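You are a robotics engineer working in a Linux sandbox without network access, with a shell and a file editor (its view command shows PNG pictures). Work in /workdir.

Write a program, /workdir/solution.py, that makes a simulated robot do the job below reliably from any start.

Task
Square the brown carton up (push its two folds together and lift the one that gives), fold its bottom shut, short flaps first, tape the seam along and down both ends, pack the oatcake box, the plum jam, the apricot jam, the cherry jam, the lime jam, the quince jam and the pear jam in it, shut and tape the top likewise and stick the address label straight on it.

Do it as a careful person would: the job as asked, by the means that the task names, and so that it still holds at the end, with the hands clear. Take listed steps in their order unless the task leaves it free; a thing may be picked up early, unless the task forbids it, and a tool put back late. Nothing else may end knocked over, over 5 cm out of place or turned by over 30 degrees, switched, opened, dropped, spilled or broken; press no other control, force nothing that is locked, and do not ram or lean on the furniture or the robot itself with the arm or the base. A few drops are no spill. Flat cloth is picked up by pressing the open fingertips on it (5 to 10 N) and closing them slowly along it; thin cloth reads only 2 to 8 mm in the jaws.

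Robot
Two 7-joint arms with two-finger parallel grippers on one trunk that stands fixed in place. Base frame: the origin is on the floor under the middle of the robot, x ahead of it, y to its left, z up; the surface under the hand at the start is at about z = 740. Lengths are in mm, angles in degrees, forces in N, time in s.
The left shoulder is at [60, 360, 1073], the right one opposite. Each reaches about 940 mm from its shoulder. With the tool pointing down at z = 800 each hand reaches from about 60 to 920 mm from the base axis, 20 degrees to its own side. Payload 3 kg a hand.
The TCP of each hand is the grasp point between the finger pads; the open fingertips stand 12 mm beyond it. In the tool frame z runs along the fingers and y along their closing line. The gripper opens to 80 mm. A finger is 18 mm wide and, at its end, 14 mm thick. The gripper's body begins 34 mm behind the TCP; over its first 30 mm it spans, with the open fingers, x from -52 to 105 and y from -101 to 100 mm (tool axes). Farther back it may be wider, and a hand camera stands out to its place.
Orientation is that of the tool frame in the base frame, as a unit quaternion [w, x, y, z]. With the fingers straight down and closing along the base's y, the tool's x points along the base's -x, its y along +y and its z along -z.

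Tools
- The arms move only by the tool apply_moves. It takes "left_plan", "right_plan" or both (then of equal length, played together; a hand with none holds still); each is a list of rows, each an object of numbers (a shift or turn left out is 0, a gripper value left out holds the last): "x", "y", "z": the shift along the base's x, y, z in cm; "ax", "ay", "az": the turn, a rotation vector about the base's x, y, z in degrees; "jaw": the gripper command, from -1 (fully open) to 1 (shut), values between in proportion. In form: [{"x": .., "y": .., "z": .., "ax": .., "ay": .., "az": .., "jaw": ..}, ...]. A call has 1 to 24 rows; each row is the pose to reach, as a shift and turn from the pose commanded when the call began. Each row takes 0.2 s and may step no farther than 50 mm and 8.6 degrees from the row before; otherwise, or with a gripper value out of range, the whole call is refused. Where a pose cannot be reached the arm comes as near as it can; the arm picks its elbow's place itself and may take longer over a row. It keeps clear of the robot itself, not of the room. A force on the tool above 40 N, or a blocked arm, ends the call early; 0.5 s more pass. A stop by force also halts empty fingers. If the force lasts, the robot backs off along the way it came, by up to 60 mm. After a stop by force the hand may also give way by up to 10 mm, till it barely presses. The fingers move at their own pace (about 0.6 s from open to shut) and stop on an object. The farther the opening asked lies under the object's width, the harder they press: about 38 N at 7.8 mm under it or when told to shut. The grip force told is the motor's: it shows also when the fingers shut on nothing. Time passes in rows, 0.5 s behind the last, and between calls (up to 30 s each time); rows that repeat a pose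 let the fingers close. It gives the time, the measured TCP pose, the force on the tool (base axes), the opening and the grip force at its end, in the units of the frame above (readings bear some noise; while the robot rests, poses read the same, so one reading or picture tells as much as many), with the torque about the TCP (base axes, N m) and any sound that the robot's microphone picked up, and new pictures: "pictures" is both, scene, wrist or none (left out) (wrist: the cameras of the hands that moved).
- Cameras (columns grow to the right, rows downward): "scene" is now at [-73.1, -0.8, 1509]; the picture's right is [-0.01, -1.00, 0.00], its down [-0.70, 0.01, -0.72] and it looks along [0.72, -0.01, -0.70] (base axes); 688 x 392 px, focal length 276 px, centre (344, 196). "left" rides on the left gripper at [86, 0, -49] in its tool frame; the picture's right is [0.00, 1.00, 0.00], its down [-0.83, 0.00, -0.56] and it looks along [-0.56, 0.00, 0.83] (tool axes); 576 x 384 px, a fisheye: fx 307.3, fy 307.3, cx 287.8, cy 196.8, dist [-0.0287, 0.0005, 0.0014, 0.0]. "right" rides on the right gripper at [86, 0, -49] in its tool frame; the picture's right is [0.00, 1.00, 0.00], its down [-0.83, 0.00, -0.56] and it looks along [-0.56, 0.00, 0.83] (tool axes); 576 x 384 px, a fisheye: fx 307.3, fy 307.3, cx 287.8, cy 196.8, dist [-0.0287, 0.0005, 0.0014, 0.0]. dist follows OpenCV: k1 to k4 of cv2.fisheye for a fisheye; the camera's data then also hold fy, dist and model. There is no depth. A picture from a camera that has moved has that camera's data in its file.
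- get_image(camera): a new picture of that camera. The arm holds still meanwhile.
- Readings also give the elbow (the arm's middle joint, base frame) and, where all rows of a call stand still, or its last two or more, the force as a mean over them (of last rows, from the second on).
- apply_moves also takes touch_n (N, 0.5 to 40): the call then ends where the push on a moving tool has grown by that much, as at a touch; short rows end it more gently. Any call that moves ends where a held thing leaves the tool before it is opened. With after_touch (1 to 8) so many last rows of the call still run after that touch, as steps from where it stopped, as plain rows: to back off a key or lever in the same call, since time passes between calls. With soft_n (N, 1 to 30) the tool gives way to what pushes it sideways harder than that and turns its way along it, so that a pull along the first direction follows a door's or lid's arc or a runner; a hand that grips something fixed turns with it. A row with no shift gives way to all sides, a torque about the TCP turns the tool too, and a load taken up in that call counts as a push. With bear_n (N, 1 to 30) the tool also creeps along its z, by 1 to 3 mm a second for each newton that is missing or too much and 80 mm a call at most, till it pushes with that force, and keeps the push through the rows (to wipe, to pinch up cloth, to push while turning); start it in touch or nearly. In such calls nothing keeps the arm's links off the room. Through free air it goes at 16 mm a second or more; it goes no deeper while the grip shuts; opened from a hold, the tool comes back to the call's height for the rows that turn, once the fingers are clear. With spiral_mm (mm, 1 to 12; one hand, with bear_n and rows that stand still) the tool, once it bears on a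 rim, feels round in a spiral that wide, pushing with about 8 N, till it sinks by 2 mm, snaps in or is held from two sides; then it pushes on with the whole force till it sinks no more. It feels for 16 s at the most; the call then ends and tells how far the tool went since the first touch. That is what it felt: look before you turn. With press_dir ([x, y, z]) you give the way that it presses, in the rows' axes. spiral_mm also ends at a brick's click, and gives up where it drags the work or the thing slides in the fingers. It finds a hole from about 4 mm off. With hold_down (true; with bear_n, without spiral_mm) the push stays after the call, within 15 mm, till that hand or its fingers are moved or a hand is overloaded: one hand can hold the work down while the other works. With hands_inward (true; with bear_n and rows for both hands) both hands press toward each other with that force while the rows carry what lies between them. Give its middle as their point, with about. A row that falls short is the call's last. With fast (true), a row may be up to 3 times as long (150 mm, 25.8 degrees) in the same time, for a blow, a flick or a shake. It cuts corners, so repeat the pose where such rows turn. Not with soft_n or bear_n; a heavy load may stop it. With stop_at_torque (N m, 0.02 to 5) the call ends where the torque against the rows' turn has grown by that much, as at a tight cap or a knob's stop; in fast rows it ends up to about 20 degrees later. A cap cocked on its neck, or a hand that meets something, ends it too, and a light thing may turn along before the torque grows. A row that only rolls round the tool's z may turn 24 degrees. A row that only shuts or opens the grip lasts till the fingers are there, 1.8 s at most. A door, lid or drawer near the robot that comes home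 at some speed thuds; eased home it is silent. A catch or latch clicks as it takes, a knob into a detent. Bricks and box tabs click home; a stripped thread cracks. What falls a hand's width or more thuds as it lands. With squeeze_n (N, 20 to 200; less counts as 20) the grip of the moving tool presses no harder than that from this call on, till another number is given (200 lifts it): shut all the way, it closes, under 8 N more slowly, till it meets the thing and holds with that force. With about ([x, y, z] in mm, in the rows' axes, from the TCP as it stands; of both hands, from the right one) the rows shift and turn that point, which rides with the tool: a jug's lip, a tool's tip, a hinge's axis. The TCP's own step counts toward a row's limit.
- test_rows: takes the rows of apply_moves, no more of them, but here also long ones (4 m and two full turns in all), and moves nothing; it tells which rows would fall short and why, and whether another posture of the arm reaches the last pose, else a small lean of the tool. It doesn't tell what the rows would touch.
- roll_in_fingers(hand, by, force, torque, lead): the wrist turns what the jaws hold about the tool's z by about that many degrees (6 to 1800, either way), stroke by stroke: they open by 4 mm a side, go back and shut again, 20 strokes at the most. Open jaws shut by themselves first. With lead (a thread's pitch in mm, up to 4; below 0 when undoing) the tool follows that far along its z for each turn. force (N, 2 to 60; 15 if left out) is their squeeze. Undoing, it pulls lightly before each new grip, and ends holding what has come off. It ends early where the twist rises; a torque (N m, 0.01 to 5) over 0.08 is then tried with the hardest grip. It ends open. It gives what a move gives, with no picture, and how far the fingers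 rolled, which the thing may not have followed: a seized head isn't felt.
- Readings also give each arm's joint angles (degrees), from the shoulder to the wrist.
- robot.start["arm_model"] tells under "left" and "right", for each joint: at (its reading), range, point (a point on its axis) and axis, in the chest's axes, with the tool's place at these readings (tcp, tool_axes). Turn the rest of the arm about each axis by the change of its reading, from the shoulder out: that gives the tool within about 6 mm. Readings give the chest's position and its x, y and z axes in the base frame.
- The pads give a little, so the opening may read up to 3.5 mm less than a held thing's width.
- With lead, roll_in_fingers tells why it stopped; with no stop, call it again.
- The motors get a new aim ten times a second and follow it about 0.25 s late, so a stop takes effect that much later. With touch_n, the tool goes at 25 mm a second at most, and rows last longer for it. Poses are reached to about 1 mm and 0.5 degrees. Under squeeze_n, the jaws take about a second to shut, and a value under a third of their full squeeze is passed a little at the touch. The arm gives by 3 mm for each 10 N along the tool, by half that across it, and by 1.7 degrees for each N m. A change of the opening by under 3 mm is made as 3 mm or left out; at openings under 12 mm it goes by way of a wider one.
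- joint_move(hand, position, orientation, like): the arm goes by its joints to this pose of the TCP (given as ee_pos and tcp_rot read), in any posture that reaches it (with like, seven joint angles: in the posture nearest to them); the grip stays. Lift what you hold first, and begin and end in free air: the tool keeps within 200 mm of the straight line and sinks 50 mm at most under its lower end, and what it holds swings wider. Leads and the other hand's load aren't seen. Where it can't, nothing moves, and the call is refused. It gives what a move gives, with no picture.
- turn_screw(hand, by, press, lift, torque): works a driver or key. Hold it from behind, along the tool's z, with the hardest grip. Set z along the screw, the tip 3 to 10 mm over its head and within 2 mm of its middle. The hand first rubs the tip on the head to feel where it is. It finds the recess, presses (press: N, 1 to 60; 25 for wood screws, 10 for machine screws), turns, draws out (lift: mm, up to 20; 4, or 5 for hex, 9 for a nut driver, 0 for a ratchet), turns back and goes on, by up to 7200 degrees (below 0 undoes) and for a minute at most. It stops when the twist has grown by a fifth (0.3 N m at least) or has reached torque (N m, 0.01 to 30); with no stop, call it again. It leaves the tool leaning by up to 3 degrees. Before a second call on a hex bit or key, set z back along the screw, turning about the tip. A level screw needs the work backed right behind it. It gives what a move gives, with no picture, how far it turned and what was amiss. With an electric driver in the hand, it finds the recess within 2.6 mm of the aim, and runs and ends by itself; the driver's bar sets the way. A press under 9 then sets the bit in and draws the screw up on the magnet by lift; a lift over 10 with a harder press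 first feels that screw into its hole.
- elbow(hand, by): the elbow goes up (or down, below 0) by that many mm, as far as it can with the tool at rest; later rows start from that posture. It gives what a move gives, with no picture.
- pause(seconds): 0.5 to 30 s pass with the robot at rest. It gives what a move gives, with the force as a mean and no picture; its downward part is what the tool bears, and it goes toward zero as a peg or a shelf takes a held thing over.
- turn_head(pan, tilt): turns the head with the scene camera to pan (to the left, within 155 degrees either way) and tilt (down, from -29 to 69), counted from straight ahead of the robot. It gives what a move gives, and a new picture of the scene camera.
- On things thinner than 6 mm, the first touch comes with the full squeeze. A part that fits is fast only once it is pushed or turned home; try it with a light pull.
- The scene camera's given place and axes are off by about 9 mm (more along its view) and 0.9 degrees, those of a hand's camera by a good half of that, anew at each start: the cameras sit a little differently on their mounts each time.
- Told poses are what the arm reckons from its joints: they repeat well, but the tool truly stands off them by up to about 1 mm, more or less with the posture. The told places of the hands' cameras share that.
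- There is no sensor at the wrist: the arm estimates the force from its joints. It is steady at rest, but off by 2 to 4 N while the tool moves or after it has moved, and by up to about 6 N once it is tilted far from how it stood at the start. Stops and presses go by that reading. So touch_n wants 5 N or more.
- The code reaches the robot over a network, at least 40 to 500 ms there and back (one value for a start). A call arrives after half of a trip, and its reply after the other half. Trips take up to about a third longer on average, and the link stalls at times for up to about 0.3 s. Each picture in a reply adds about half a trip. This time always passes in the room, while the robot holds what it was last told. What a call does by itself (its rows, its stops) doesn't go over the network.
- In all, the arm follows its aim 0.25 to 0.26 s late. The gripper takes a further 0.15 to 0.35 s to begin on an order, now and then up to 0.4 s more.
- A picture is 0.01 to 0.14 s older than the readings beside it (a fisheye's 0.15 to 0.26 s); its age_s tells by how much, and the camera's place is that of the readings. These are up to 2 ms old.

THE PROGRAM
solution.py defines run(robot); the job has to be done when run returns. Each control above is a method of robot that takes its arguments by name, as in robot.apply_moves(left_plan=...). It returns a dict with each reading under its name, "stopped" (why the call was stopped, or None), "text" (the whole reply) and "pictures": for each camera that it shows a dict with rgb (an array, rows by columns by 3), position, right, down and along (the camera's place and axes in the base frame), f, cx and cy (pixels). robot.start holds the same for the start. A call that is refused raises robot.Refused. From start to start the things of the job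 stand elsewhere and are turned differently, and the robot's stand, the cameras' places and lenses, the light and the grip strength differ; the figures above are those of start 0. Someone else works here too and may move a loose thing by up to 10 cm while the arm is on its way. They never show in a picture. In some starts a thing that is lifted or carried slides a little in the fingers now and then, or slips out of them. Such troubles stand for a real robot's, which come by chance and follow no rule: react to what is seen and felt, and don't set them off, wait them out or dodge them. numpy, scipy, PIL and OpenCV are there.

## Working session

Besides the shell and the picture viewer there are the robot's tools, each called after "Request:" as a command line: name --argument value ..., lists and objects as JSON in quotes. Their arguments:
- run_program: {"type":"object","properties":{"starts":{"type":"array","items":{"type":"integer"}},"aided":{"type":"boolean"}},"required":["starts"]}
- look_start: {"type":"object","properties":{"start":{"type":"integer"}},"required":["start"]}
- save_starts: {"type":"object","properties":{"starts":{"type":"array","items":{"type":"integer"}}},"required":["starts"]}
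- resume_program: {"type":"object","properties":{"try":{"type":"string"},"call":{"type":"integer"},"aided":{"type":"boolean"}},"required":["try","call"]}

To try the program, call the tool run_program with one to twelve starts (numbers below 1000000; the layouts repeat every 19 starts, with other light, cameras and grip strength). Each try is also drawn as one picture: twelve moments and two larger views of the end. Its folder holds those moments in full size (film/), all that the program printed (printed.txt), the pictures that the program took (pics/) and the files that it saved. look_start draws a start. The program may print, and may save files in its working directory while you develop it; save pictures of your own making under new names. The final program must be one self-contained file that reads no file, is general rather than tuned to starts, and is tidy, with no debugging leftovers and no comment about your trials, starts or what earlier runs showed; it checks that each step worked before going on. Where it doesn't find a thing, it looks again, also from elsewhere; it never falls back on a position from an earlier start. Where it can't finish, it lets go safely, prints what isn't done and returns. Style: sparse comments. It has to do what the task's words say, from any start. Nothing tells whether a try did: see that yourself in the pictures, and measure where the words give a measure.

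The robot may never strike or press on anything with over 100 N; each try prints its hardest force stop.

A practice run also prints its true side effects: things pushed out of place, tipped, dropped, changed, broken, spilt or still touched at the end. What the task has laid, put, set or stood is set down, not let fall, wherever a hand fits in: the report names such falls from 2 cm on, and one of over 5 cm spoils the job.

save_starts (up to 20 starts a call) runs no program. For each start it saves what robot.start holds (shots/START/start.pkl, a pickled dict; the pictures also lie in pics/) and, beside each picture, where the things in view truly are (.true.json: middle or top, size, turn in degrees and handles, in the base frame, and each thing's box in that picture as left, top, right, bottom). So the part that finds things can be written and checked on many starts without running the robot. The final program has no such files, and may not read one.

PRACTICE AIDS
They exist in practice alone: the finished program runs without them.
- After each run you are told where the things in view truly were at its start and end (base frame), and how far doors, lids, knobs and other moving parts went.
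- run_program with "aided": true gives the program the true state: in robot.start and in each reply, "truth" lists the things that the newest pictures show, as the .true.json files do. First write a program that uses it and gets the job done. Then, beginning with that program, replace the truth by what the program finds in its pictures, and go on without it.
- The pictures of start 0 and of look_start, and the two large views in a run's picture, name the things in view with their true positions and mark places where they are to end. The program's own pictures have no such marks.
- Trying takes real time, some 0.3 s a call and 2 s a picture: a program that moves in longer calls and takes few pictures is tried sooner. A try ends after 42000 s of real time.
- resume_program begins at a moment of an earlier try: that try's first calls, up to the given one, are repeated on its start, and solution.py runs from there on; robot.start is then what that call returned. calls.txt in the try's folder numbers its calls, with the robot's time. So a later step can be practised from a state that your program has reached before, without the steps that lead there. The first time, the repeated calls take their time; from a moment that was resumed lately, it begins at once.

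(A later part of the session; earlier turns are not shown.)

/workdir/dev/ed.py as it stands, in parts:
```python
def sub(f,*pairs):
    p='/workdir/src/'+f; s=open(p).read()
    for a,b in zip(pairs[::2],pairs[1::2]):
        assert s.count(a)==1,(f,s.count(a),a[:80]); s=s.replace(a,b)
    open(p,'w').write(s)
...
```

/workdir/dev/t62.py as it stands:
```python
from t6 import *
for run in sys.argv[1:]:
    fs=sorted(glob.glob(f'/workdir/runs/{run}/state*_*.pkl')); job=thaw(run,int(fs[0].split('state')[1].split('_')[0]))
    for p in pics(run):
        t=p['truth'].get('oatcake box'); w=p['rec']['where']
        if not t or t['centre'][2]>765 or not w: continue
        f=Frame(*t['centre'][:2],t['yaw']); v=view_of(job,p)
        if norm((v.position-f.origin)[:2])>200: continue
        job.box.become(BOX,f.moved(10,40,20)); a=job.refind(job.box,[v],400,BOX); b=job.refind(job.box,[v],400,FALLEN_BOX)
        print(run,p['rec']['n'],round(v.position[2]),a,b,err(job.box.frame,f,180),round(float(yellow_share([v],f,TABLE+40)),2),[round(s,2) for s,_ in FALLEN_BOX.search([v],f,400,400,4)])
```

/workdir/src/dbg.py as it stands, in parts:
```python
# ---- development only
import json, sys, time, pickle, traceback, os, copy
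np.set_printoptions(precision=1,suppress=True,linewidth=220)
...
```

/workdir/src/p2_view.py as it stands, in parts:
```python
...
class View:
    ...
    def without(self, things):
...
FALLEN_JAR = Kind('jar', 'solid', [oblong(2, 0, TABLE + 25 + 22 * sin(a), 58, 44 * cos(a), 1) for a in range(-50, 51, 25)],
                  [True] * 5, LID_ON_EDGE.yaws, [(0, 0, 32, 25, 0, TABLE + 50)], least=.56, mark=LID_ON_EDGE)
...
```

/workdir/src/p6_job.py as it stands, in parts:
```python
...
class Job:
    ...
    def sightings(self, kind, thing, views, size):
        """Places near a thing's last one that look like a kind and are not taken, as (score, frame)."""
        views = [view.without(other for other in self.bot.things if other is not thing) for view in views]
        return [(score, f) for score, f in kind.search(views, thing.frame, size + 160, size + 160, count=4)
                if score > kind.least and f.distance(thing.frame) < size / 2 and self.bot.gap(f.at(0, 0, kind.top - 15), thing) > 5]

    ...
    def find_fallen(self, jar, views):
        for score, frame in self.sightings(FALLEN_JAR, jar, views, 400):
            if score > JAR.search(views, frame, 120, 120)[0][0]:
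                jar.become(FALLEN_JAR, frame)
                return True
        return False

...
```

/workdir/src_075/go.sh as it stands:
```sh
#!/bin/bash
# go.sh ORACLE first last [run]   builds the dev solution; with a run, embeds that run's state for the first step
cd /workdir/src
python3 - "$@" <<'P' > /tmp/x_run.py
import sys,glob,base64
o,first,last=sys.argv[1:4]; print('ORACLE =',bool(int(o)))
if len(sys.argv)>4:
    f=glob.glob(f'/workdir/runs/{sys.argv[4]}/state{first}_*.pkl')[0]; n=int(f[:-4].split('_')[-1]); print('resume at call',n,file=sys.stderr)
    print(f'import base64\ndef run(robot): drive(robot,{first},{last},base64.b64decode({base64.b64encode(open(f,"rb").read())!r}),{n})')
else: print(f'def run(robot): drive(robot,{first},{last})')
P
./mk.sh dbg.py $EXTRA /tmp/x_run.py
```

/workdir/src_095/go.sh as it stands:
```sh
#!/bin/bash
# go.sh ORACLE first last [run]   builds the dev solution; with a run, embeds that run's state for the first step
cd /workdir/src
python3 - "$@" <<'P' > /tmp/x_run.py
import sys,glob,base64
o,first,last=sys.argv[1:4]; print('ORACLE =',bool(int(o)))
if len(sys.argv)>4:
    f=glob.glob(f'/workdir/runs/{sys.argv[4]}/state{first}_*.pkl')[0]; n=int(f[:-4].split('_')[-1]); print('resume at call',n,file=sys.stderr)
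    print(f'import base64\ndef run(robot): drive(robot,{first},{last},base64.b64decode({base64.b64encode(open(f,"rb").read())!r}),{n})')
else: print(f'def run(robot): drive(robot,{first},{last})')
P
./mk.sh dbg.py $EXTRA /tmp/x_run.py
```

View /workdir/v/a.png

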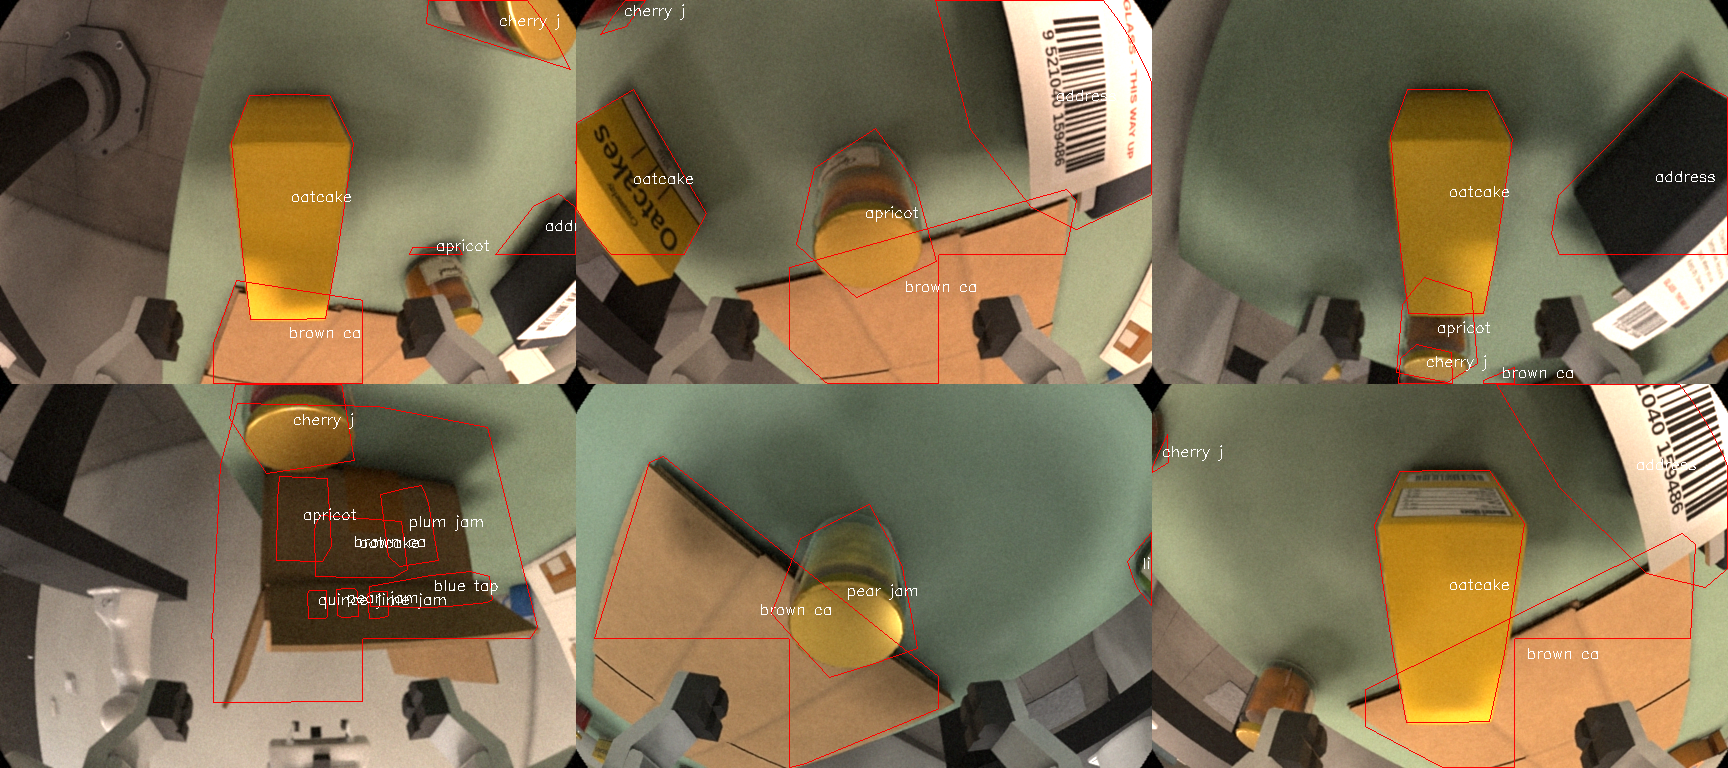

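```bash
cd /workdir/dev; cat > e.py <<'E'
from ed import *
sub('p6_job.py',"""        views = [view.without(other for other in self.bot.things if other is not thing) for view in views]
""","",
"""        for score, frame in self.sightings(FALLEN_JAR, jar, views, 400):
""","""        others = [thing for thing in self.bot.things if thing is not jar]
        for score, frame in self.sightings(FALLEN_JAR, jar, [view.without(others) for view in views], 400):
""")
E
python3 e.py; python3 t62.py 095_start55 096_start56 096_start58 2>&1 | tail -12; cd ../src; EXTRA=x_fall.py ./go.sh 0 0 99
```

```text
Traceback (most recent call last):
  File "/workdir/dev/t62.py", line 9, in <module>
    job.box.become(BOX,f.moved(10,40,20)); a=job.refind(job.box,[v],400,BOX); b=job.refind(job.box,[v],400,FALLEN_BOX)
                                             ~~~~~~~~~~^^^^^^^^^^^^^^^^^^^^^
  File "/workdir/src/p6_job.py", line 121, in refind
    for kind in kinds or LOOKS.get(thing.kind, [thing.kind]):
                ^^^^^^^^^^^^^^^^^^^^^^^^^^^^^^^^^^^^^^^^^^^^
TypeError: 'Kind' object is not iterable
```

Request:
run_program --starts '[57,60,61]' --aided true

```text
start 57: the program ran to its end; ended at 174 s after 73 calls; force stops 0; side effects: none; picture: runs/098_start57/film.png
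truly, at the start (base frame, mm): oatcake box middle [719.0, 250.0, 770.0], turned 57.0 degrees; brown carton inside top [675.0, 70.0, 828.0], turned -90.0 degrees; plum jam middle [765.0, 368.0, 772.0], turned 77.0 degrees; apricot jam middle [563.0, 234.0, 772.0], turned 22.0 degrees; cherry jam middle [625.0, 432.0, 772.0], turned -41.0 degrees; lime jam middle [599.0, -341.0, 772.0], turned 100.0 degrees; quince jam middle [593.0, -466.0, 772.0], turned -20.0 degrees; pear jam middle [690.0, -287.0, 772.0], turned -75.0 degrees; address label middle [845.0, 295.0, 815.0], turned -90.0 degrees; brown carton back bottom flap middle [626.0, -100.0, 752.0], turned to 0.0 degrees (shut 90.0, open 0.0); brown carton back wall middle [720.0, -100.0, 752.0], turned to 178.0 degrees (shut 90.0, open 0.0); brown carton left bottom flap middle [630.0, 105.0, 749.0], turned to 0.0 degrees (shut 90.0, open 0.0); brown carton front bottom flap middle [626.0, 70.0, 742.0], turned to 0.0 degrees (shut 90.0, open 0.0); brown carton back top flap middle [814.0, -100.0, 752.0], turned to 0.0 degrees (shut 90.0, open 0.0); brown carton left wall middle [720.0, 105.0, 749.0], turned to 2.0 degrees (shut 90.0, open 0.0)
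truly, at the end (base frame, mm): brown carton middle [720.0, 70.0, 742.0], turned -90.0 degrees; oatcake box middle [719.0, 250.0, 770.0], turned 57.0 degrees; brown carton inside top [675.0, 70.0, 828.0], turned -90.0 degrees; plum jam middle [765.0, 368.0, 772.0], turned 77.0 degrees; apricot jam middle [563.0, 234.0, 772.0], turned 22.0 degrees; cherry jam middle [740.0, 575.0, 765.0], turned 90.0 degrees; lime jam middle [599.0, -341.0, 772.0], turned 100.0 degrees; quince jam middle [737.0, -604.0, 764.0], turned 90.0 degrees; pear jam middle [690.0, -287.0, 772.0], turned -75.0 degrees; address label middle [845.0, 295.0, 815.0], turned -90.0 degrees; blue tape gun middle [834.0, -371.0, 769.0], turned 10.0 degrees; label feeder middle [871.0, 295.0, 777.0], turned -90.0 degrees; brown carton right wall middle [720.0, -135.0, 745.0], turned to 2.0 degrees (shut 90.0, open 0.0); brown carton right bottom flap middle [630.0, -135.0, 745.0], turned to -0.0 degrees (shut 90.0, open 0.0); brown carton right top flap middle [810.0, -135.0, 745.0], turned to -0.0 degrees (shut 90.0, open 0.0); brown carton back wall middle [720.0, -100.0, 752.0], turned to 178.0 degrees (shut 90.0, open 0.0)
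truly, parts that move: brown carton back bottom flap turns from 90 (shut) to 0 (open) degrees: 0 at the start, 0 to 0 on the way, 0 at the end; brown carton back wall turns from 90 (shut) to 0 (open) degrees: 178 at the start, 178 to 178 on the way, 178 at the end; brown carton left bottom flap turns from 90 (shut) to 0 (open) degrees: 0 at the start, 0 to 0 on the way, 0 at the end; brown carton front bottom flap turns from 90 (shut) to 0 (open) degrees: 0 at the start, 0 to 0 on the way, 0 at the end; brown carton back top flap turns from 90 (shut) to 0 (open) degrees: 0 at the start, 0 to 0 on the way, 0 at the end; brown carton left wall turns from 90 (shut) to 0 (open) degrees: 2 at the start, 2 to 2 on the way, 2 at the end; brown carton right bottom flap turns from 90 (shut) to 0 (open) degrees: -0 at the start, -0 to -0 on the way, -0 at the end; brown carton left top flap turns from 90 (shut) to 0 (open) degrees: 0 at the start, 0 to 0 on the way, 0 at the end
roll FAIL 43 <lambda>:2055>lay_jar:2049>handle:1457><lambda>:2049>look_for:1310>find_fallen:1976>find_fallen:1296>without:378 TypeError("'module' object is not callable. Did you mean: 'copy.copy(...)'?")
roll2 FAIL 73 <lambda>:2055>lay_jar:2049>handle:1457><lambda>:2049>look_for:1310>find_fallen:1976>find_fallen:1296>without:378 TypeError("'module' object is not callable. Did you mean: 'copy.copy(...)'?")

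start 60: the program ran to its end; ended at 131 s after 65 calls; force stops 0; side effects: none; picture: runs/098_start60/film.png
truly, at the start (base frame, mm): brown carton middle [689.0, 77.0, 742.0], turned -90.0 degrees; oatcake box middle [792.0, 326.0, 770.0], turned 31.0 degrees; brown carton inside top [644.0, 77.0, 828.0], turned -90.0 degrees; plum jam middle [791.0, 431.0, 772.0], turned -152.0 degrees; apricot jam middle [599.0, 344.0, 772.0], turned -104.0 degrees; cherry jam middle [680.0, 261.0, 772.0], turned 135.0 degrees; lime jam middle [598.0, -289.0, 772.0], turned -91.0 degrees; quince jam middle [630.0, -396.0, 772.0], turned -7.0 degrees; pear jam middle [684.0, -254.0, 772.0], turned -79.0 degrees; address label middle [940.0, 268.0, 815.0], turned -81.0 degrees; brown carton back bottom flap middle [595.0, -93.0, 752.0], turned to 0.0 degrees (shut 90.0, open 0.0); brown carton back wall middle [689.0, -93.0, 752.0], turned to 178.0 degrees (shut 90.0, open 0.0); brown carton left bottom flap middle [598.0, 112.0, 749.0], turned to 0.0 degrees (shut 90.0, open 0.0); brown carton left wall middle [688.0, 112.0, 749.0], turned to 2.0 degrees (shut 90.0, open 0.0); brown carton back top flap middle [783.0, -92.0, 752.0], turned to 0.0 degrees (shut 90.0, open 0.0); brown carton front bottom flap middle [595.0, 77.0, 742.0], turned to 0.0 degrees (shut 90.0, open 0.0)
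truly, at the end (base frame, mm): brown carton middle [689.0, 77.0, 742.0], turned -90.0 degrees; oatcake box middle [792.0, 326.0, 770.0], turned 31.0 degrees; brown carton inside top [644.0, 77.0, 828.0], turned -90.0 degrees; plum jam middle [742.0, 575.0, 764.0], turned -90.0 degrees; apricot jam middle [599.0, 344.0, 772.0], turned -104.0 degrees; cherry jam middle [680.0, 261.0, 772.0], turned 135.0 degrees; lime jam middle [598.0, -289.0, 772.0], turned -91.0 degrees; quince jam middle [744.0, -605.0, 765.0], turned -90.0 degrees; pear jam middle [684.0, -254.0, 772.0], turned -79.0 degrees; address label middle [940.0, 268.0, 815.0], turned -81.0 degrees; blue tape gun middle [862.0, -355.0, 769.0], turned -1.0 degrees; brown carton right wall middle [689.0, -128.0, 745.0], turned to 2.0 degrees (shut 90.0, open 0.0); brown carton right top flap middle [779.0, -128.0, 745.0], turned to -0.0 degrees (shut 90.0, open 0.0); brown carton right bottom flap middle [599.0, -128.0, 745.0], turned to -0.0 degrees (shut 90.0, open 0.0); brown carton back wall middle [689.0, -93.0, 752.0], turned to 178.0 degrees (shut 90.0, open 0.0); label feeder middle [966.0, 272.0, 777.0], turned -81.0 degrees
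truly, parts that move: brown carton back bottom flap turns from 90 (shut) to 0 (open) degrees: 0 at the start, 0 to 0 on the way, 0 at the end; brown carton back wall turns from 90 (shut) to 0 (open) degrees: 178 at the start, 178 to 178 on the way, 178 at the end; brown carton left bottom flap turns from 90 (shut) to 0 (open) degrees: 0 at the start, 0 to 0 on the way, 0 at the end; brown carton left wall turns from 90 (shut) to 0 (open) degrees: 2 at the start, 2 to 2 on the way, 2 at the end; brown carton back top flap turns from 90 (shut) to 0 (open) degrees: 0 at the start, 0 to 0 on the way, 0 at the end; brown carton front bottom flap turns from 90 (shut) to 0 (open) degrees: 0 at the start, 0 to 0 on the way, 0 at the end; brown carton left top flap turns from 90 (shut) to 0 (open) degrees: 0 at the start, 0 to 0 on the way, 0 at the end; brown carton right bottom flap turns from 90 (shut) to 0 (open) degrees: -0 at the start, -0 to -0 on the way, -0 at the end
roll FAIL 41 <lambda>:2055>lay_jar:2049>handle:1457><lambda>:2049>look_for:1310>find_fallen:1976>find_fallen:1296>without:378 TypeError("'module' object is not callable. Did you mean: 'copy.copy(...)'?")
roll2 FAIL 65 <lambda>:2055>lay_jar:2049>handle:1457><lambda>:2049>look_for:1310>find_fallen:1976>find_fallen:1296>without:378 TypeError("'module' object is not callable. Did you mean: 'copy.copy(...)'?")

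start 61: the program ran to its end; ended at 150 s after 67 calls; force stops 0; side effects: none; picture: runs/098_start61/film.png
truly, at the start (base frame, mm): oatcake box middle [758.0, 281.0, 770.0], turned -168.0 degrees; brown carton inside top [675.0, 120.0, 828.0], turned -90.0 degrees; plum jam middle [640.0, 406.0, 772.0], turned 178.0 degrees; apricot jam middle [551.0, 381.0, 772.0], turned 174.0 degrees; cherry jam middle [608.0, 544.0, 772.0], turned 68.0 degrees; lime jam middle [584.0, -194.0, 772.0], turned 36.0 degrees; quince jam middle [609.0, -327.0, 772.0], turned -90.0 degrees; pear jam middle [786.0, -193.0, 772.0], turned -55.0 degrees; address label middle [825.0, 399.0, 815.0], turned -84.0 degrees; brown carton right bottom flap middle [630.0, -85.0, 745.0], turned to -0.0 degrees (shut 90.0, open 0.0); brown carton back bottom flap middle [626.0, -50.0, 752.0], turned to 0.0 degrees (shut 90.0, open 0.0); brown carton left bottom flap middle [630.0, 155.0, 749.0], turned to 0.0 degrees (shut 90.0, open 0.0); brown carton back wall middle [720.0, -50.0, 752.0], turned to 178.0 degrees (shut 90.0, open 0.0); brown carton front bottom flap middle [626.0, 120.0, 742.0], turned to 0.0 degrees (shut 90.0, open 0.0); brown carton back top flap middle [814.0, -50.0, 752.0], turned to 0.0 degrees (shut 90.0, open 0.0); brown carton left wall middle [720.0, 155.0, 749.0], turned to 2.0 degrees (shut 90.0, open 0.0)
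truly, at the end (base frame, mm): brown carton middle [720.0, 120.0, 742.0], turned -90.0 degrees; oatcake box middle [758.0, 281.0, 770.0], turned -168.0 degrees; brown carton inside top [675.0, 120.0, 828.0], turned -90.0 degrees; plum jam middle [640.0, 406.0, 772.0], turned 178.0 degrees; apricot jam middle [551.0, 381.0, 772.0], turned 174.0 degrees; cherry jam middle [638.0, 574.0, 764.0], turned -14.0 degrees; lime jam middle [584.0, -194.0, 772.0], turned 36.0 degrees; quince jam middle [684.0, -525.0, 764.0], turned -94.0 degrees; pear jam middle [786.0, -193.0, 772.0], turned -55.0 degrees; address label middle [825.0, 399.0, 815.0], turned -84.0 degrees; blue tape gun middle [824.0, -386.0, 769.0], turned 35.0 degrees; label feeder middle [851.0, 402.0, 777.0], turned -84.0 degrees; brown carton left bottom flap middle [630.0, 155.0, 749.0], turned to 0.0 degrees (shut 90.0, open 0.0); brown carton right bottom flap middle [630.0, -85.0, 745.0], turned to -0.0 degrees (shut 90.0, open 0.0); brown carton left wall middle [720.0, 155.0, 749.0], turned to 2.0 degrees (shut 90.0, open 0.0); brown carton right wall middle [720.0, -85.0, 745.0], turned to 2.0 degrees (shut 90.0, open 0.0)
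truly, parts that move: brown carton right bottom flap turns from 90 (shut) to 0 (open) degrees: -0 at the start, -0 to -0 on the way, -0 at the end; brown carton back bottom flap turns from 90 (shut) to 0 (open) degrees: 0 at the start, 0 to 0 on the way, 0 at the end; brown carton left bottom flap turns from 90 (shut) to 0 (open) degrees: 0 at the start, 0 to 0 on the way, 0 at the end; brown carton back wall turns from 90 (shut) to 0 (open) degrees: 178 at the start, 178 to 178 on the way, 178 at the end; brown carton front bottom flap turns from 90 (shut) to 0 (open) degrees: 0 at the start, 0 to 0 on the way, 0 at the end; brown carton back top flap turns from 90 (shut) to 0 (open) degrees: 0 at the start, 0 to 0 on the way, 0 at the end; brown carton left wall turns from 90 (shut) to 0 (open) degrees: 2 at the start, 2 to 2 on the way, 2 at the end; brown carton left top flap turns from 90 (shut) to 0 (open) degrees: 0 at the start, 0 to 0 on the way, 0 at the end
roll FAIL 44 <lambda>:2055>lay_jar:2049>handle:1457><lambda>:2049>look_for:1310>find_fallen:1976>find_fallen:1296>without:378 TypeError("'module' object is not callable. Did you mean: 'copy.copy(...)'?")
roll2 FAIL 67 <lambda>:2055>lay_jar:2049>handle:1457><lambda>:2049>look_for:1310>find_fallen:1976>find_fallen:1296>without:378 TypeError("'module' object is not callable. Did you mean: 'copy.copy(...)'?")
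```

```bash
cd /workdir/src; grep -n "copy" dbg.py x_*.py ../dev/fake*.py ../dev/lib.py | head; sed -i 's/traceback, os, copy/traceback, os/' dbg.py; sed -i 's/400,BOX)/400,[BOX])/; s/400,FALLEN_BOX)/400,[FALLEN_BOX])/' ../dev/t62.py; cd ../dev; python3 t62.py 095_start55 096_start56 096_start58 2>&1 | tail -12; cd ../src; EXTRA=x_fall.py ./go.sh 0 0 99
```

```text
dbg.py:2:import json, sys, time, pickle, traceback, os, copy
Traceback (most recent call last):
  File "/workdir/dev/t62.py", line 10, in <module>
    print(run,p['rec']['n'],round(v.position[2]),a,b,err(job.box.frame,f,180),round(float(yellow_share([v],f,TABLE+40)),2),[round(s,2) for s,_ in FALLEN_BOX.search([v],f,400,400,4)])
                                                                                          ^^^^^^^^^^^^
NameError: name 'yellow_share' is not defined
```

Request:
run_program --starts '[57,60,61]' --aided true

```text
start 57: the program ran to its end; ended at 270 s after 125 calls; force stops 0; side effects: none; picture: runs/099_start57/film.png
truly, at the start (base frame, mm): oatcake box middle [719.0, 250.0, 770.0], turned 57.0 degrees; brown carton inside top [675.0, 70.0, 828.0], turned -90.0 degrees; plum jam middle [765.0, 368.0, 772.0], turned 77.0 degrees; apricot jam middle [563.0, 234.0, 772.0], turned 22.0 degrees; cherry jam middle [625.0, 432.0, 772.0], turned -41.0 degrees; lime jam middle [599.0, -341.0, 772.0], turned 100.0 degrees; quince jam middle [593.0, -466.0, 772.0], turned -20.0 degrees; pear jam middle [690.0, -287.0, 772.0], turned -75.0 degrees; address label middle [845.0, 295.0, 815.0], turned -90.0 degrees; brown carton back bottom flap middle [626.0, -100.0, 752.0], turned to 0.0 degrees (shut 90.0, open 0.0); brown carton back wall middle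 [720.0, -100.0, 752.0], turned to 178.0 degrees (shut 90.0, open 0.0); brown carton left bottom flap middle [630.0, 105.0, 749.0], turned to 0.0 degrees (shut 90.0, open 0.0); brown carton front bottom flap middle [626.0, 70.0, 742.0], turned to 0.0 degrees (shut 90.0, open 0.0); brown carton back top flap middle [814.0, -100.0, 752.0], turned to 0.0 degrees (shut 90.0, open 0.0); brown carton left wall middle [720.0, 105.0, 749.0], turned to 2.0 degrees (shut 90.0, open 0.0)
truly, at the end (base frame, mm): brown carton middle [720.0, 70.0, 742.0], turned -90.0 degrees; oatcake box middle [719.0, 250.0, 770.0], turned 57.0 degrees; brown carton inside top [675.0, 70.0, 828.0], turned -90.0 degrees; plum jam middle [765.0, 368.0, 772.0], turned 77.0 degrees; apricot jam middle [563.0, 234.0, 772.0], turned 22.0 degrees; cherry jam middle [740.0, 575.0, 765.0], turned 90.0 degrees; lime jam middle [717.0, -507.0, 772.0], turned 129.0 degrees; quince jam middle [620.0, -351.0, 772.0], turned -126.0 degrees; pear jam middle [690.0, -287.0, 772.0], turned -75.0 degrees; address label middle [845.0, 295.0, 815.0], turned -90.0 degrees; label feeder middle [871.0, 295.0, 777.0], turned -90.0 degrees; brown carton right bottom flap middle [630.0, -135.0, 745.0], turned to -0.0 degrees (shut 90.0, open 0.0); brown carton back bottom flap middle [626.0, -100.0, 752.0], turned to 0.0 degrees (shut 90.0, open 0.0); brown carton right wall middle [720.0, -135.0, 745.0], turned to 2.0 degrees (shut 90.0, open 0.0); blue tape gun middle [834.0, -371.0, 769.0], turned 10.0 degrees; brown carton back wall middle [720.0, -100.0, 752.0], turned to 178.0 degrees (shut 90.0, open 0.0)
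truly, parts that move: brown carton back bottom flap turns from 90 (shut) to 0 (open) degrees: 0 at the start, 0 to 0 on the way, 0 at the end; brown carton back wall turns from 90 (shut) to 0 (open) degrees: 178 at the start, 178 to 178 on the way, 178 at the end; brown carton left bottom flap turns from 90 (shut) to 0 (open) degrees: 0 at the start, 0 to 0 on the way, 0 at the end; brown carton front bottom flap turns from 90 (shut) to 0 (open) degrees: 0 at the start, 0 to 0 on the way, 0 at the end; brown carton back top flap turns from 90 (shut) to 0 (open) degrees: 0 at the start, 0 to 0 on the way, 0 at the end; brown carton left wall turns from 90 (shut) to 0 (open) degrees: 2 at the start, 2 to 2 on the way, 2 at the end; brown carton right bottom flap turns from 90 (shut) to 0 (open) degrees: -0 at the start, -0 to -0 on the way, -0 at the end; brown carton left top flap turns from 90 (shut) to 0 (open) degrees: 0 at the start, 0 to 0 on the way, 0 at the end
[620.0, -351.0, 772.0] [ 620. -351.    0.]
roll ok 92 False
roll2 FAIL 125 <lambda>:2055>lay_jar:2049>handle:1457><lambda>:2049>look_for:1311>stand_up:1436>require:31 Trouble('the cherry jam has fallen out of reach')

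start 60: the program ran to its end; ended at 166 s after 89 calls; force stops 0; side effects: none; picture: runs/099_start60/film.png
truly, at the start (base frame, mm): brown carton middle [689.0, 77.0, 742.0], turned -90.0 degrees; oatcake box middle [792.0, 326.0, 770.0], turned 31.0 degrees; brown carton inside top [644.0, 77.0, 828.0], turned -90.0 degrees; plum jam middle [791.0, 431.0, 772.0], turned -152.0 degrees; apricot jam middle [599.0, 344.0, 772.0], turned -104.0 degrees; cherry jam middle [680.0, 261.0, 772.0], turned 135.0 degrees; lime jam middle [598.0, -289.0, 772.0], turned -91.0 degrees; quince jam middle [630.0, -396.0, 772.0], turned -7.0 degrees; pear jam middle [684.0, -254.0, 772.0], turned -79.0 degrees; address label middle [940.0, 268.0, 815.0], turned -81.0 degrees; brown carton back bottom flap middle [595.0, -93.0, 752.0], turned to 0.0 degrees (shut 90.0, open 0.0); brown carton back wall middle [689.0, -93.0, 752.0], turned to 178.0 degrees (shut 90.0, open 0.0); brown carton left bottom flap middle [598.0, 112.0, 749.0], turned to 0.0 degrees (shut 90.0, open 0.0); brown carton left wall middle [688.0, 112.0, 749.0], turned to 2.0 degrees (shut 90.0, open 0.0); brown carton back top flap middle [783.0, -92.0, 752.0], turned to 0.0 degrees (shut 90.0, open 0.0); brown carton front bottom flap middle [595.0, 77.0, 742.0], turned to 0.0 degrees (shut 90.0, open 0.0)
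truly, at the end (base frame, mm): brown carton middle [689.0, 77.0, 742.0], turned -90.0 degrees; oatcake box middle [792.0, 326.0, 770.0], turned 31.0 degrees; brown carton inside top [644.0, 77.0, 828.0], turned -90.0 degrees; plum jam middle [778.0, 536.0, 764.0], turned 31.0 degrees; apricot jam middle [599.0, 344.0, 772.0], turned -104.0 degrees; cherry jam middle [680.0, 261.0, 772.0], turned 135.0 degrees; lime jam middle [598.0, -289.0, 772.0], turned -91.0 degrees; quince jam middle [744.0, -605.0, 764.0], turned -90.0 degrees; pear jam middle [684.0, -254.0, 772.0], turned -79.0 degrees; address label middle [940.0, 268.0, 815.0], turned -81.0 degrees; blue tape gun middle [862.0, -355.0, 769.0], turned -1.0 degrees; label feeder middle [966.0, 272.0, 777.0], turned -81.0 degrees; brown carton right top flap middle [779.0, -128.0, 745.0], turned to -0.0 degrees (shut 90.0, open 0.0); brown carton right wall middle [689.0, -128.0, 745.0], turned to 2.0 degrees (shut 90.0, open 0.0); brown carton back top flap middle [783.0, -92.0, 752.0], turned to 0.0 degrees (shut 90.0, open 0.0); brown carton back wall middle [689.0, -93.0, 752.0], turned to 178.0 degrees (shut 90.0, open 0.0)
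truly, parts that move: brown carton back bottom flap turns from 90 (shut) to 0 (open) degrees: 0 at the start, 0 to 0 on the way, 0 at the end; brown carton back wall turns from 90 (shut) to 0 (open) degrees: 178 at the start, 178 to 178 on the way, 178 at the end; brown carton left bottom flap turns from 90 (shut) to 0 (open) degrees: 0 at the start, 0 to 0 on the way, 0 at the end; brown carton left wall turns from 90 (shut) to 0 (open) degrees: 2 at the start, 2 to 2 on the way, 2 at the end; brown carton back top flap turns from 90 (shut) to 0 (open) degrees: 0 at the start, 0 to 0 on the way, 0 at the end; brown carton front bottom flap turns from 90 (shut) to 0 (open) degrees: 0 at the start, 0 to 0 on the way, 0 at the end; brown carton left top flap turns from 90 (shut) to 0 (open) degrees: 0 at the start, 0 to 0 on the way, 0 at the end; brown carton right bottom flap turns from 90 (shut) to 0 (open) degrees: -0 at the start, -0 to -0 on the way, -0 at the end
roll FAIL 44 <lambda>:2055>lay_jar:2049>handle:1457><lambda>:2049>look_for:1311>stand_up:1436>require:31 Trouble('the quince jam has fallen out of reach')
roll2 FAIL 89 <lambda>:2055>lay_jar:2049>handle:1457><lambda>:2049>look_for:1311>stand_up:1436>require:31 Trouble('the plum jam has fallen out of reach')

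start 61: the program ran to its end; ended at 232 s after 109 calls; force stops 0; side effects: none; picture: runs/099_start61/film.png
truly, at the start (base frame, mm): oatcake box middle [758.0, 281.0, 770.0], turned -168.0 degrees; brown carton inside top [675.0, 120.0, 828.0], turned -90.0 degrees; plum jam middle [640.0, 406.0, 772.0], turned 178.0 degrees; apricot jam middle [551.0, 381.0, 772.0], turned 174.0 degrees; cherry jam middle [608.0, 544.0, 772.0], turned 68.0 degrees; lime jam middle [584.0, -194.0, 772.0], turned 36.0 degrees; quince jam middle [609.0, -327.0, 772.0], turned -90.0 degrees; pear jam middle [786.0, -193.0, 772.0], turned -55.0 degrees; address label middle [825.0, 399.0, 815.0], turned -84.0 degrees; brown carton right bottom flap middle [630.0, -85.0, 745.0], turned to -0.0 degrees (shut 90.0, open 0.0); brown carton back bottom flap middle [626.0, -50.0, 752.0], turned to 0.0 degrees (shut 90.0, open 0.0); brown carton left bottom flap middle [630.0, 155.0, 749.0], turned to 0.0 degrees (shut 90.0, open 0.0); brown carton back wall middle [720.0, -50.0, 752.0], turned to 178.0 degrees (shut 90.0, open 0.0); brown carton front bottom flap middle [626.0, 120.0, 742.0], turned to 0.0 degrees (shut 90.0, open 0.0); brown carton back top flap middle [814.0, -50.0, 752.0], turned to 0.0 degrees (shut 90.0, open 0.0); brown carton left wall middle [720.0, 155.0, 749.0], turned to 2.0 degrees (shut 90.0, open 0.0)
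truly, at the end (base frame, mm): brown carton middle [720.0, 120.0, 742.0], turned -90.0 degrees; oatcake box middle [758.0, 281.0, 770.0], turned -168.0 degrees; brown carton inside top [675.0, 120.0, 828.0], turned -90.0 degrees; plum jam middle [640.0, 406.0, 772.0], turned 178.0 degrees; apricot jam middle [551.0, 381.0, 772.0], turned 174.0 degrees; cherry jam middle [656.0, 604.0, 765.0], turned -53.0 degrees; lime jam middle [584.0, -194.0, 772.0], turned 36.0 degrees; quince jam middle [588.0, -337.0, 772.0], turned -105.0 degrees; pear jam middle [786.0, -193.0, 772.0], turned -55.0 degrees; address label middle [825.0, 399.0, 815.0], turned -84.0 degrees; label feeder middle [851.0, 402.0, 777.0], turned -84.0 degrees; brown carton left bottom flap middle [630.0, 155.0, 749.0], turned to 0.0 degrees (shut 90.0, open 0.0); brown carton left wall middle [720.0, 155.0, 749.0], turned to 2.0 degrees (shut 90.0, open 0.0); brown carton back bottom flap middle [626.0, -50.0, 752.0], turned to 0.0 degrees (shut 90.0, open 0.0); brown carton right wall middle [720.0, -85.0, 745.0], turned to 2.0 degrees (shut 90.0, open 0.0); blue tape gun middle [846.0, -352.0, 769.0], turned 14.0 degrees
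truly, parts that move: brown carton right bottom flap turns from 90 (shut) to 0 (open) degrees: -0 at the start, -0 to -0 on the way, -0 at the end; brown carton back bottom flap turns from 90 (shut) to 0 (open) degrees: 0 at the start, 0 to 0 on the way, 0 at the end; brown carton left bottom flap turns from 90 (shut) to 0 (open) degrees: 0 at the start, 0 to 0 on the way, 0 at the end; brown carton back wall turns from 90 (shut) to 0 (open) degrees: 178 at the start, 178 to 178 on the way, 178 at the end; brown carton front bottom flap turns from 90 (shut) to 0 (open) degrees: 0 at the start, 0 to 0 on the way, 0 at the end; brown carton back top flap turns from 90 (shut) to 0 (open) degrees: 0 at the start, 0 to 0 on the way, 0 at the end; brown carton left wall turns from 90 (shut) to 0 (open) degrees: 2 at the start, 2 to 2 on the way, 2 at the end; brown carton left top flap turns from 90 (shut) to 0 (open) degrees: 0 at the start, 0 to 0 on the way, 0 at the end
[588.0, -337.0, 772.0] [ 589. -337.    0.]
roll ok 83 False
roll2 FAIL 109 <lambda>:2055>lay_jar:2049>handle:1457><lambda>:2049>look_for:1311>stand_up:1436>require:31 Trouble('the cherry jam has fallen out of reach')
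```

```bash
cd /workdir/dev; for s in 57 60 61; do python3 lg.py 099_start$s 'FALLEN|LAID|REFUSED' | cut -c1-160; done; cat ../src/p3_pilot.py; sed -n 32,200p ../src/p1_core.py
```

```text
40 LAID quince jam
43 FALLEN quince jam True (731, -593, 12) true [731.0, -592.0, 765.0] scores [0.9, 0.43]
46 FALLEN quince jam True (730, -591, 0) true [731.0, -592.0, 765.0] scores [0.9, 0.42]
61 FALLEN quince jam True (571, -421, 150) true [572.0, -424.0, 765.0] scores [0.96, 0.65]
64 FALLEN quince jam True (568, -422, 144) true [572.0, -424.0, 765.0] scores [0.96, 0.66]
119 LAID cherry jam
122 FALLEN cherry jam True (743, 578, 348) true [740.0, 575.0, 765.0] scores [0.9, 0.44]
125 FALLEN cherry jam True (742, 577, 360) true [740.0, 575.0, 765.0] scores [0.9, 0.44]
38 LAID quince jam
41 FALLEN quince jam True (745, -605, 12) true [744.0, -605.0, 764.0] scores [0.86, 0.41]
44 FALLEN quince jam True (745, -609, 6) true [744.0, -605.0, 764.0] scores [0.93, 0.41]
53 FALLEN plum jam False (790, 432, 0) true [716.0, 460.0, 772.0] scores [0.77, 0.65]
69 LAID plum jam
72 FALLEN plum jam True (776, 537, 486) true [778.0, 536.0, 764.0] scores [0.83, 0.28]
75 FALLEN plum jam True (778, 537, 486) true [778.0, 536.0, 764.0] scores [0.87, 0.35]
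86 FALLEN plum jam True (779, 537, 480) true [778.0, 536.0, 764.0] scores [0.84, 0.35]
89 FALLEN plum jam True (779, 539, 486) true [778.0, 536.0, 764.0] scores [0.86, 0.34]
40 LAID quince jam
43 FALLEN quince jam True (653, -546, 354) true [651.0, -546.0, 765.0] scores [0.92, 0.44]
46 FALLEN quince jam True (655, -550, 366) true [651.0, -546.0, 765.0] scores [0.94, 0.43]
66 FALLEN quince jam True (614, -313, 144) true [612.0, -314.0, 764.0] scores [0.93, 0.65]
69 FALLEN quince jam True (612, -313, 144) true [612.0, -314.0, 764.0] scores [0.91, 0.65]
103 LAID cherry jam
106 FALLEN cherry jam True (657, 606, 30) true [656.0, 604.0, 765.0] scores [0.82, 0.48]
109 FALLEN cherry jam True (657, 605, 36) true [656.0, 604.0, 765.0] scores [0.82, 0.49]
# ---------------------------------------------------------------- routes

BODY = np.array([(i * x, y, z) for x, half, z in ((20, 103, -35), (30, 96, -78), (24, 103, -112))
                 for i in (-1, 1) for y in np.linspace(-half, half, 7)]
                + [(x, y, z) for x, z in ((-52, -40), (45, -55), (73, -51), (101, -56), (108, -85), (-45, -160), (45, -160))
                   for y in (-24, 0, 24)] + [(-35, -72, -128), (-72, -35, -128), (-52, -52, -150)])
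AMPLE = 20
EASY_POSTURE = vec(0, 0, 0, 125, 0, 60, 0)
Way = namedtuple('Way', 'margin plain top entry arc postures')


def hand_points(opening):
    fingers = [(x, side * (opening / 2 + t), z) for side in (-1, 1) for x in (-9, 9)
               for t, z in ((0, 12), (14, 12), (0, -12), (20, -12), (26, -30))]
    return np.r_[BODY, fingers]


def raised(waypoint, z):
    return (vec(*waypoint[0][:2], max(z, waypoint[0][2])), *waypoint[1:])


def densify(path):
    return [path[0]] + [row[0] for row in subdivide([path], 50, 10)]


class Pilot(Bot):
    """Finds ways through free air, and postures that keep the arms off the room."""

    def __init__(self, robot):
        super().__init__(robot)
        chest = vec(*robot.start['chest position'])
        self.arms = {h: Arm(robot.start['arm_model'][h], chest) for h in SIDES}
        self.table, self.half_width = BASE, 600
        self.things = []
        self.load = {h: np.zeros((0, 3)) for h in SIDES}

    def gap(self, P, skip=None):
        """How far points are from the side walls and from all things but one."""
        return np.min([self.half_width + 15 - abs(self.table.local(P)[..., 1])]
                      + [thing.gap(P) for thing in self.things if thing is not skip], 0)

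    def room(self, hand, p, R, opening=80, skip=None):
        """How far a hand and its load stay from walls and things at these poses."""
        P = p[..., None, :] + np.r_[hand_points(opening), self.load[hand]] @ R.swapaxes(-1, -2)
        return self.gap(P, skip).min(-1)

    def room_along(self, hand, path, **options):
        return self.room(hand, np.array([w[0] for w in path]), np.array([w[1] for w in path]), **options).min()

    def margin(self, hand, q):
        P, radii = self.arms[hand].links(q)
        gap = np.minimum(self.gap(P), P[..., 2] - TABLE) - radii
        trunk = np.hypot(P[..., 0], P[..., 1]).min(1) - 190
        return np.minimum(np.minimum(gap.min(1), trunk), 3 * self.arms[hand].slack(q))

    def trace(self, hand, q, path):
        """Follows a path from many postures at once. Gives the last postures and the least margins."""
        least = np.inf
        for w in path:
            q, miss = self.arms[hand].follow(q, *w[:2])
            least = np.minimum(least, self.margin(hand, q) - 20 * np.maximum(miss - 1, 0))
        return q, least

    def postures(self, hand, p, R):
        arm = self.arms[hand]
        share = np.random.default_rng(0).uniform(.15, .85, (160, 7))
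        q, miss = arm.follow(arm.low + (arm.high - arm.low) * share, p, R, rounds=25)
        return q[(miss < .5) & (self.margin(hand, q) > 0)]

    def apart(self, hand, p, R):
        """How far a hand and its load stay from the other arm at these poses."""
        other = LEFT if hand == RIGHT else RIGHT
        balls, radii = self.arms[other].links(self.joints(other)[None])
        tcp, axes = self.pose(other)
        balls, radii = np.r_[balls[0], tcp + BODY[::3] @ axes.T], np.r_[radii, [25] * len(BODY[::3])]
        P = p[..., None, :] + np.r_[BODY[::2], self.load[hand]] @ R.swapaxes(-1, -2)
        return (np.linalg.norm(P[..., None, :] - balls, axis=-1) - radii).min((-1, -2))

    def flight(self, hand, start, goal, spare):
        """Poses from over start to over goal, as low as they pass all things with room to spare."""
        def lowest(start, goal):
            for z in min(start[0][2], goal[0][2]) + np.arange(0, 500, 20):
                poses = [raised(start, z)] + swing(hand, raised(start, z), raised(goal, z))
                P = np.array([p + np.r_[hand_points(80), self.load[hand]] @ R.T for p, R, *_ in poses])
                if min([P[..., 2].min() - JAR_TOP] + [thing.gap(P).min() for thing in self.things]) > spare:
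                    break
            return poses[:-1] + [raised(goal, z)]

        return lowest(lowest(start, start)[0], lowest(goal, goal)[0])

    def plan(self, hand, path, like=None):
        """A way to a path's start, at some height over things."""
        ways = []
        for spare in 18, 70:
            ways.append(self.way_along(hand, self.flight(hand, self.aim[hand], path[0], spare), path, like))
            if ways[-1].margin > 12:
                break
        return max(ways, key=lambda way: way.margin)

    def way_along(self, hand, flight, path, like):
        """Goes straight if the arm can do the whole path after that,
        else along an arc or by the joints into a better posture. Plain is the margin without the joints' move."""
        top, entry = flight[0], flight[-1]
        onward = densify([entry] + path)
        q, _ = self.trace(hand, self.joints(hand)[None], densify([self.aim[hand], top]))

        def judge(flight):
            there, margin = self.trace(hand, q, flight)
            after = self.trace(hand, there, onward)[1][0]
            return (min(margin[0], self.room_along(hand, flight) + 2), there,
                    after if like is None or norm(there - like) < 120 else min(after, 0))

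        during, _, after = judge(flight)
        straight = Way(min(during, after), min(during, after), top, entry, [], [])
        Q = self.postures(hand, *entry[:2]) if straight.margin < AMPLE else []
        if not len(Q):
            return straight
        between = q + (Q - q) * np.linspace(0, 1, 15)[1:, None, None]
        margins = self.trace(hand, Q, onward)[1]
        for joints, middle in zip(between[:-1], sin(np.linspace(0, 180, 15)[1:])):
            p, R, _, _ = self.arms[hand].forward(joints)
            stray = middle * abs(Q - q)[:, :3].max(1) / 4
            margins = np.min([margins, self.margin(hand, joints) - stray, self.room(hand, p, R) - 5,
                              self.apart(hand, p, R), p[:, 2] - min(top[0][2], entry[0][2]) + 75], 0)
        merit = (np.minimum(margins, 2 * AMPLE) - .25 * np.maximum(abs(Q[:, [0, 2]]) - 70, 0).sum(1)
                 - .08 * np.linalg.norm(Q - (q if like is None else like), axis=1))
        if like is not None:
            merit[np.linalg.norm(Q - like, axis=1) > 120] -= 100
        best = np.argsort(-merit)[:5]
        if margins[best[0]] < straight.margin + 3:
            return straight
        arc = densify([top] + list(zip(*self.arms[hand].forward(between[:, best[0]])[:2])))
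        during, there, after = judge(arc)
        if during < 5 or norm(there - Q[best[0]]) > 120:
            return straight._replace(margin=margins[best[0]], postures=Q[best])
        return Way(margins[best[0]], after, top, entry, arc, Q[best] if after < min(AMPLE, margins[best[0]] - 5) else [])

    def travel(self, paths, frame=BASE, like=None, detour=False):
        """Brings each hand to the start of its path, in a posture that can do the rest."""
        paths = {h: [frame.pose(*w) for w in path] for h, path in paths.items()}
        ways = {}
        for h, path in paths.items():
            way = self.plan(h, path, like)
            if way.margin < 0 or not self.change_posture(h, way):
                if not detour:
                    self.draw_back(h)
                    way = self.plan(h, path, like)
                require(way.margin > min(0, self.margin(h, self.joints(h)[None])[0]) - 5 and self.change_posture(h, way),
                        'no safe way for the arm')
            ways[h] = way
        self.glide({h: way.top for h, way in ways.items() if not way.arc and not len(way.postures)})
        flights = {h: [(*w, *way.entry[2:]) for w in swing(h, self.aim[h], way.entry)] + paths[h][:1] for h, way in ways.items()}
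        self.play(flights, step=47, degrees=8)

    def draw_back(self, hand):
        """Takes a hand up into free air, and unwinds its arm."""
        self.travel({hand: [(vec(560, SIDES[hand] * 300, 1080), DOWN)]}, detour=True)
        if norm(self.joints(hand) - EASY_POSTURE) > 90:
            with suppress(self.robot.Refused):
                self.reposture(hand, *self.aim[hand], EASY_POSTURE)

    def glide(self, goals):
        if any(norm(w[0] - self.aim[h][0]) > 3 for h, w in goals.items()):
            self.play({h: [w] for h, w in goals.items()})

    def change_posture(self, hand, way):
        if way.arc or len(way.postures):
            self.play({hand: way.arc or [way.top]})
        for like in way.postures:
            with suppress(self.robot.Refused):
                self.reposture(hand, *way.entry[:2], like)
                return True
        return not len(way.postures) or way.plain > 3

    def mind_elbow(self, hand, path, frame):
        """Raises the elbow if it would swing into the room along a path."""
        if self.trace(hand, self.joints(hand)[None], densify([self.aim[hand]] + [frame.pose(*w) for w in path]))[1][0] < AMPLE:
            self.state = self.robot.elbow(hand=hand, by=80)




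# ---------------------------------------------------------------- geometry

def vec(*values):
    return np.array(values, float)


def norm(v):
    return float(np.linalg.norm(v))


def unit(v):
    return np.asarray(v, float) / norm(v)


def cos(degrees):
    return np.cos(np.radians(degrees))


def sin(degrees):
    return np.sin(np.radians(degrees))


def bearing(v):
    return float(np.degrees(np.arctan2(v[1], v[0])))


def wrap(angle, period=360, about=0):
    return (angle - about + period / 2) % period - period / 2 + about


def turn(rotvec):
    return Rotation.from_rotvec(np.radians(rotvec)).as_matrix()


def rotvec(R):
    return np.degrees(Rotation.from_matrix(R).as_rotvec())


def Rx(angle):
    return turn(vec(angle, 0, 0))


def Ry(angle):
    return turn(vec(0, angle, 0))


def Rz(angle):
    return turn(vec(0, 0, angle))


def tool(z, x):
    """The orientation with the fingers along z and the hand's camera on the side of x."""
    z = unit(z)
    x = unit(vec(*x) - z * (z @ x))
    return np.c_[x, np.cross(z, x), z]


DOWN = tool((0, 0, -1), (-1, 0, 0))
UP = vec(0, 0, 1)


class Frame:
    """A place and a turn on the table; heights stay those of the base frame."""

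    def __init__(self, x, y, yaw):
        self.x, self.y, self.yaw = float(x), float(y), float(yaw)
        self.origin, self.R = vec(x, y, 0), Rz(yaw)

    def at(self, *p):
        return self.origin + self.R @ vec(*p)

    def points(self, P):
        return self.origin + P @ self.R.T

    def local(self, P):
        return (P - self.origin) @ self.R

    def pose(self, p, R, *more):
        return (self.at(*p), self.R @ R, *more)

    def moved(self, x, y, yaw=0):
        return Frame(*self.at(x, y, 0)[:2], self.yaw + yaw)

    def distance(self, other):
        return norm(self.origin - other.origin)


BASE = Frame(0, 0, 0)


# ---------------------------------------------------------------- arms

class Arm:
    """Kinematics of one arm, for many postures at once."""

    def __init__(self, model, chest):
        self.zero = vec(*model['at'])
        self.low, self.high = np.array(model['range']).T
        self.points = np.array(model['point']) + chest
        self.axes = np.array([unit(a) for a in model['axis']])
        self.tcp = vec(*model['tcp']) + chest
        self.R = Rotation.from_matrix(np.array(model['tool_axes']).T).as_matrix()

    def forward(self, q):
        R, t = np.tile(np.eye(3), (len(q), 1, 1)), np.zeros((len(q), 3))
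        points, axes = [], []
        for point, axis, angle in zip(self.points, self.axes, (q - self.zero).T):
            points.append(R @ point + t)
            axes.append(R @ axis)
            R = R @ turn(angle[:, None] * axis)
            t = points[-1] - R @ point
        return R @ self.tcp + t, R @ self.R, np.stack(points, 1), np.stack(axes, 1)

    def follow(self, q, p, R, rounds=3):
        """Goes to the poses by the least joint motion, as the robot does. Gives joints and miss."""
        for i in range(rounds + 1):
            tcp, now, points, axes = self.forward(q)
            error = np.c_[p - tcp, np.radians(rotvec(R @ now.transpose(0, 2, 1))) * 300]
            if i == rounds:
                return q, np.linalg.norm(error, axis=1)
            Jt = np.radians(np.concatenate([np.cross(axes, tcp[:, None] - points), axes * 300], 2))
            for _ in range(2):
                step = (Jt @ np.linalg.solve(Jt.transpose(0, 2, 1) @ Jt + .05 * np.eye(6), error[..., None]))[..., 0]
                Jt = Jt * ~((q <= self.low) & (step < 0) | (q >= self.high) & (step > 0))[..., None]
            step *= np.minimum(1, 15 / (abs(step).max(1, keepdims=True) + 1e-9))
            q = np.clip(q + step, self.low, self.high)

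    def slack(self, q):
        """Degrees to the nearest joint limit; a stretched elbow counts as one."""
        return np.minimum(np.minimum(q - self.low, self.high - q).min(1), q[:, 3] - 32)

    def links(self, q):
        """Balls round elbow and wrist: their middles and radii."""
        tcp, R, P, X = self.forward(q)
        bend = P[:, 4] + 384 * X[:, 4] * np.sign(((P[:, 3] - P[:, 4]) * X[:, 4]).sum(1))[:, None]
        return (np.stack([P[:, 2], bend, P[:, 3] + 60 * X[:, 3], P[:, 3] - 60 * X[:, 3],
                          P[:, 4] + 65 * X[:, 5], P[:, 4] - 65 * X[:, 5], tcp - 240 * R[..., 2]], 1),
                vec(75, 75, 72, 72, 60, 60, 58))


YAW_MIDDLE = {LEFT: -53, RIGHT: 57}


def lean_and_yaw(hand, R):
    axis = np.cross(-UP, R[:, 2])
    lean = axis / max(norm(axis), 1e-9) * np.degrees(np.arctan2(norm(axis), -R[2, 2]))
    return vec(*lean[:2], wrap(bearing(-(turn(-lean) @ R)[:, 0]), about=YAW_MIDDLE[hand]))


def swing(hand, start, end):
    """Poses from start to end that turn the wrist the way its last joint can go."""
    a, b = lean_and_yaw(hand, start[1]), lean_and_yaw(hand, end[1])
    count = int(max(norm(end[0] - start[0]) / 44, norm(b - a) / 7)) + 1
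    share = np.arange(1, count + 1)[:, None] / count
    v = a + (b - a) * share
    return list(zip(start[0] + (end[0] - start[0]) * share, turn(v * (1, 1, 0)) @ turn(v * UP) @ DOWN))


def subdivide(paths, step, degrees):
    """Cuts paths of waypoints (position, orientation[, opening]) into short rows that run together."""
    rows, last = [], [path[0] for path in paths]
    for stops in list(zip(*paths))[1:]:
        goals = [(*w, *old[len(w):]) for w, old in zip(stops, last)]
        moves = [(w[0] - old[0], rotvec(w[1] @ old[1].T)) for w, old in zip(goals, last)]
        count = int(max(max(norm(d) / step, norm(r) / degrees) for d, r in moves)) + 1
        for share in np.arange(1, count + 1) / count:
            rows.append([(old[0] + d * share, turn(r * share) @ old[1], *w[2:])
```

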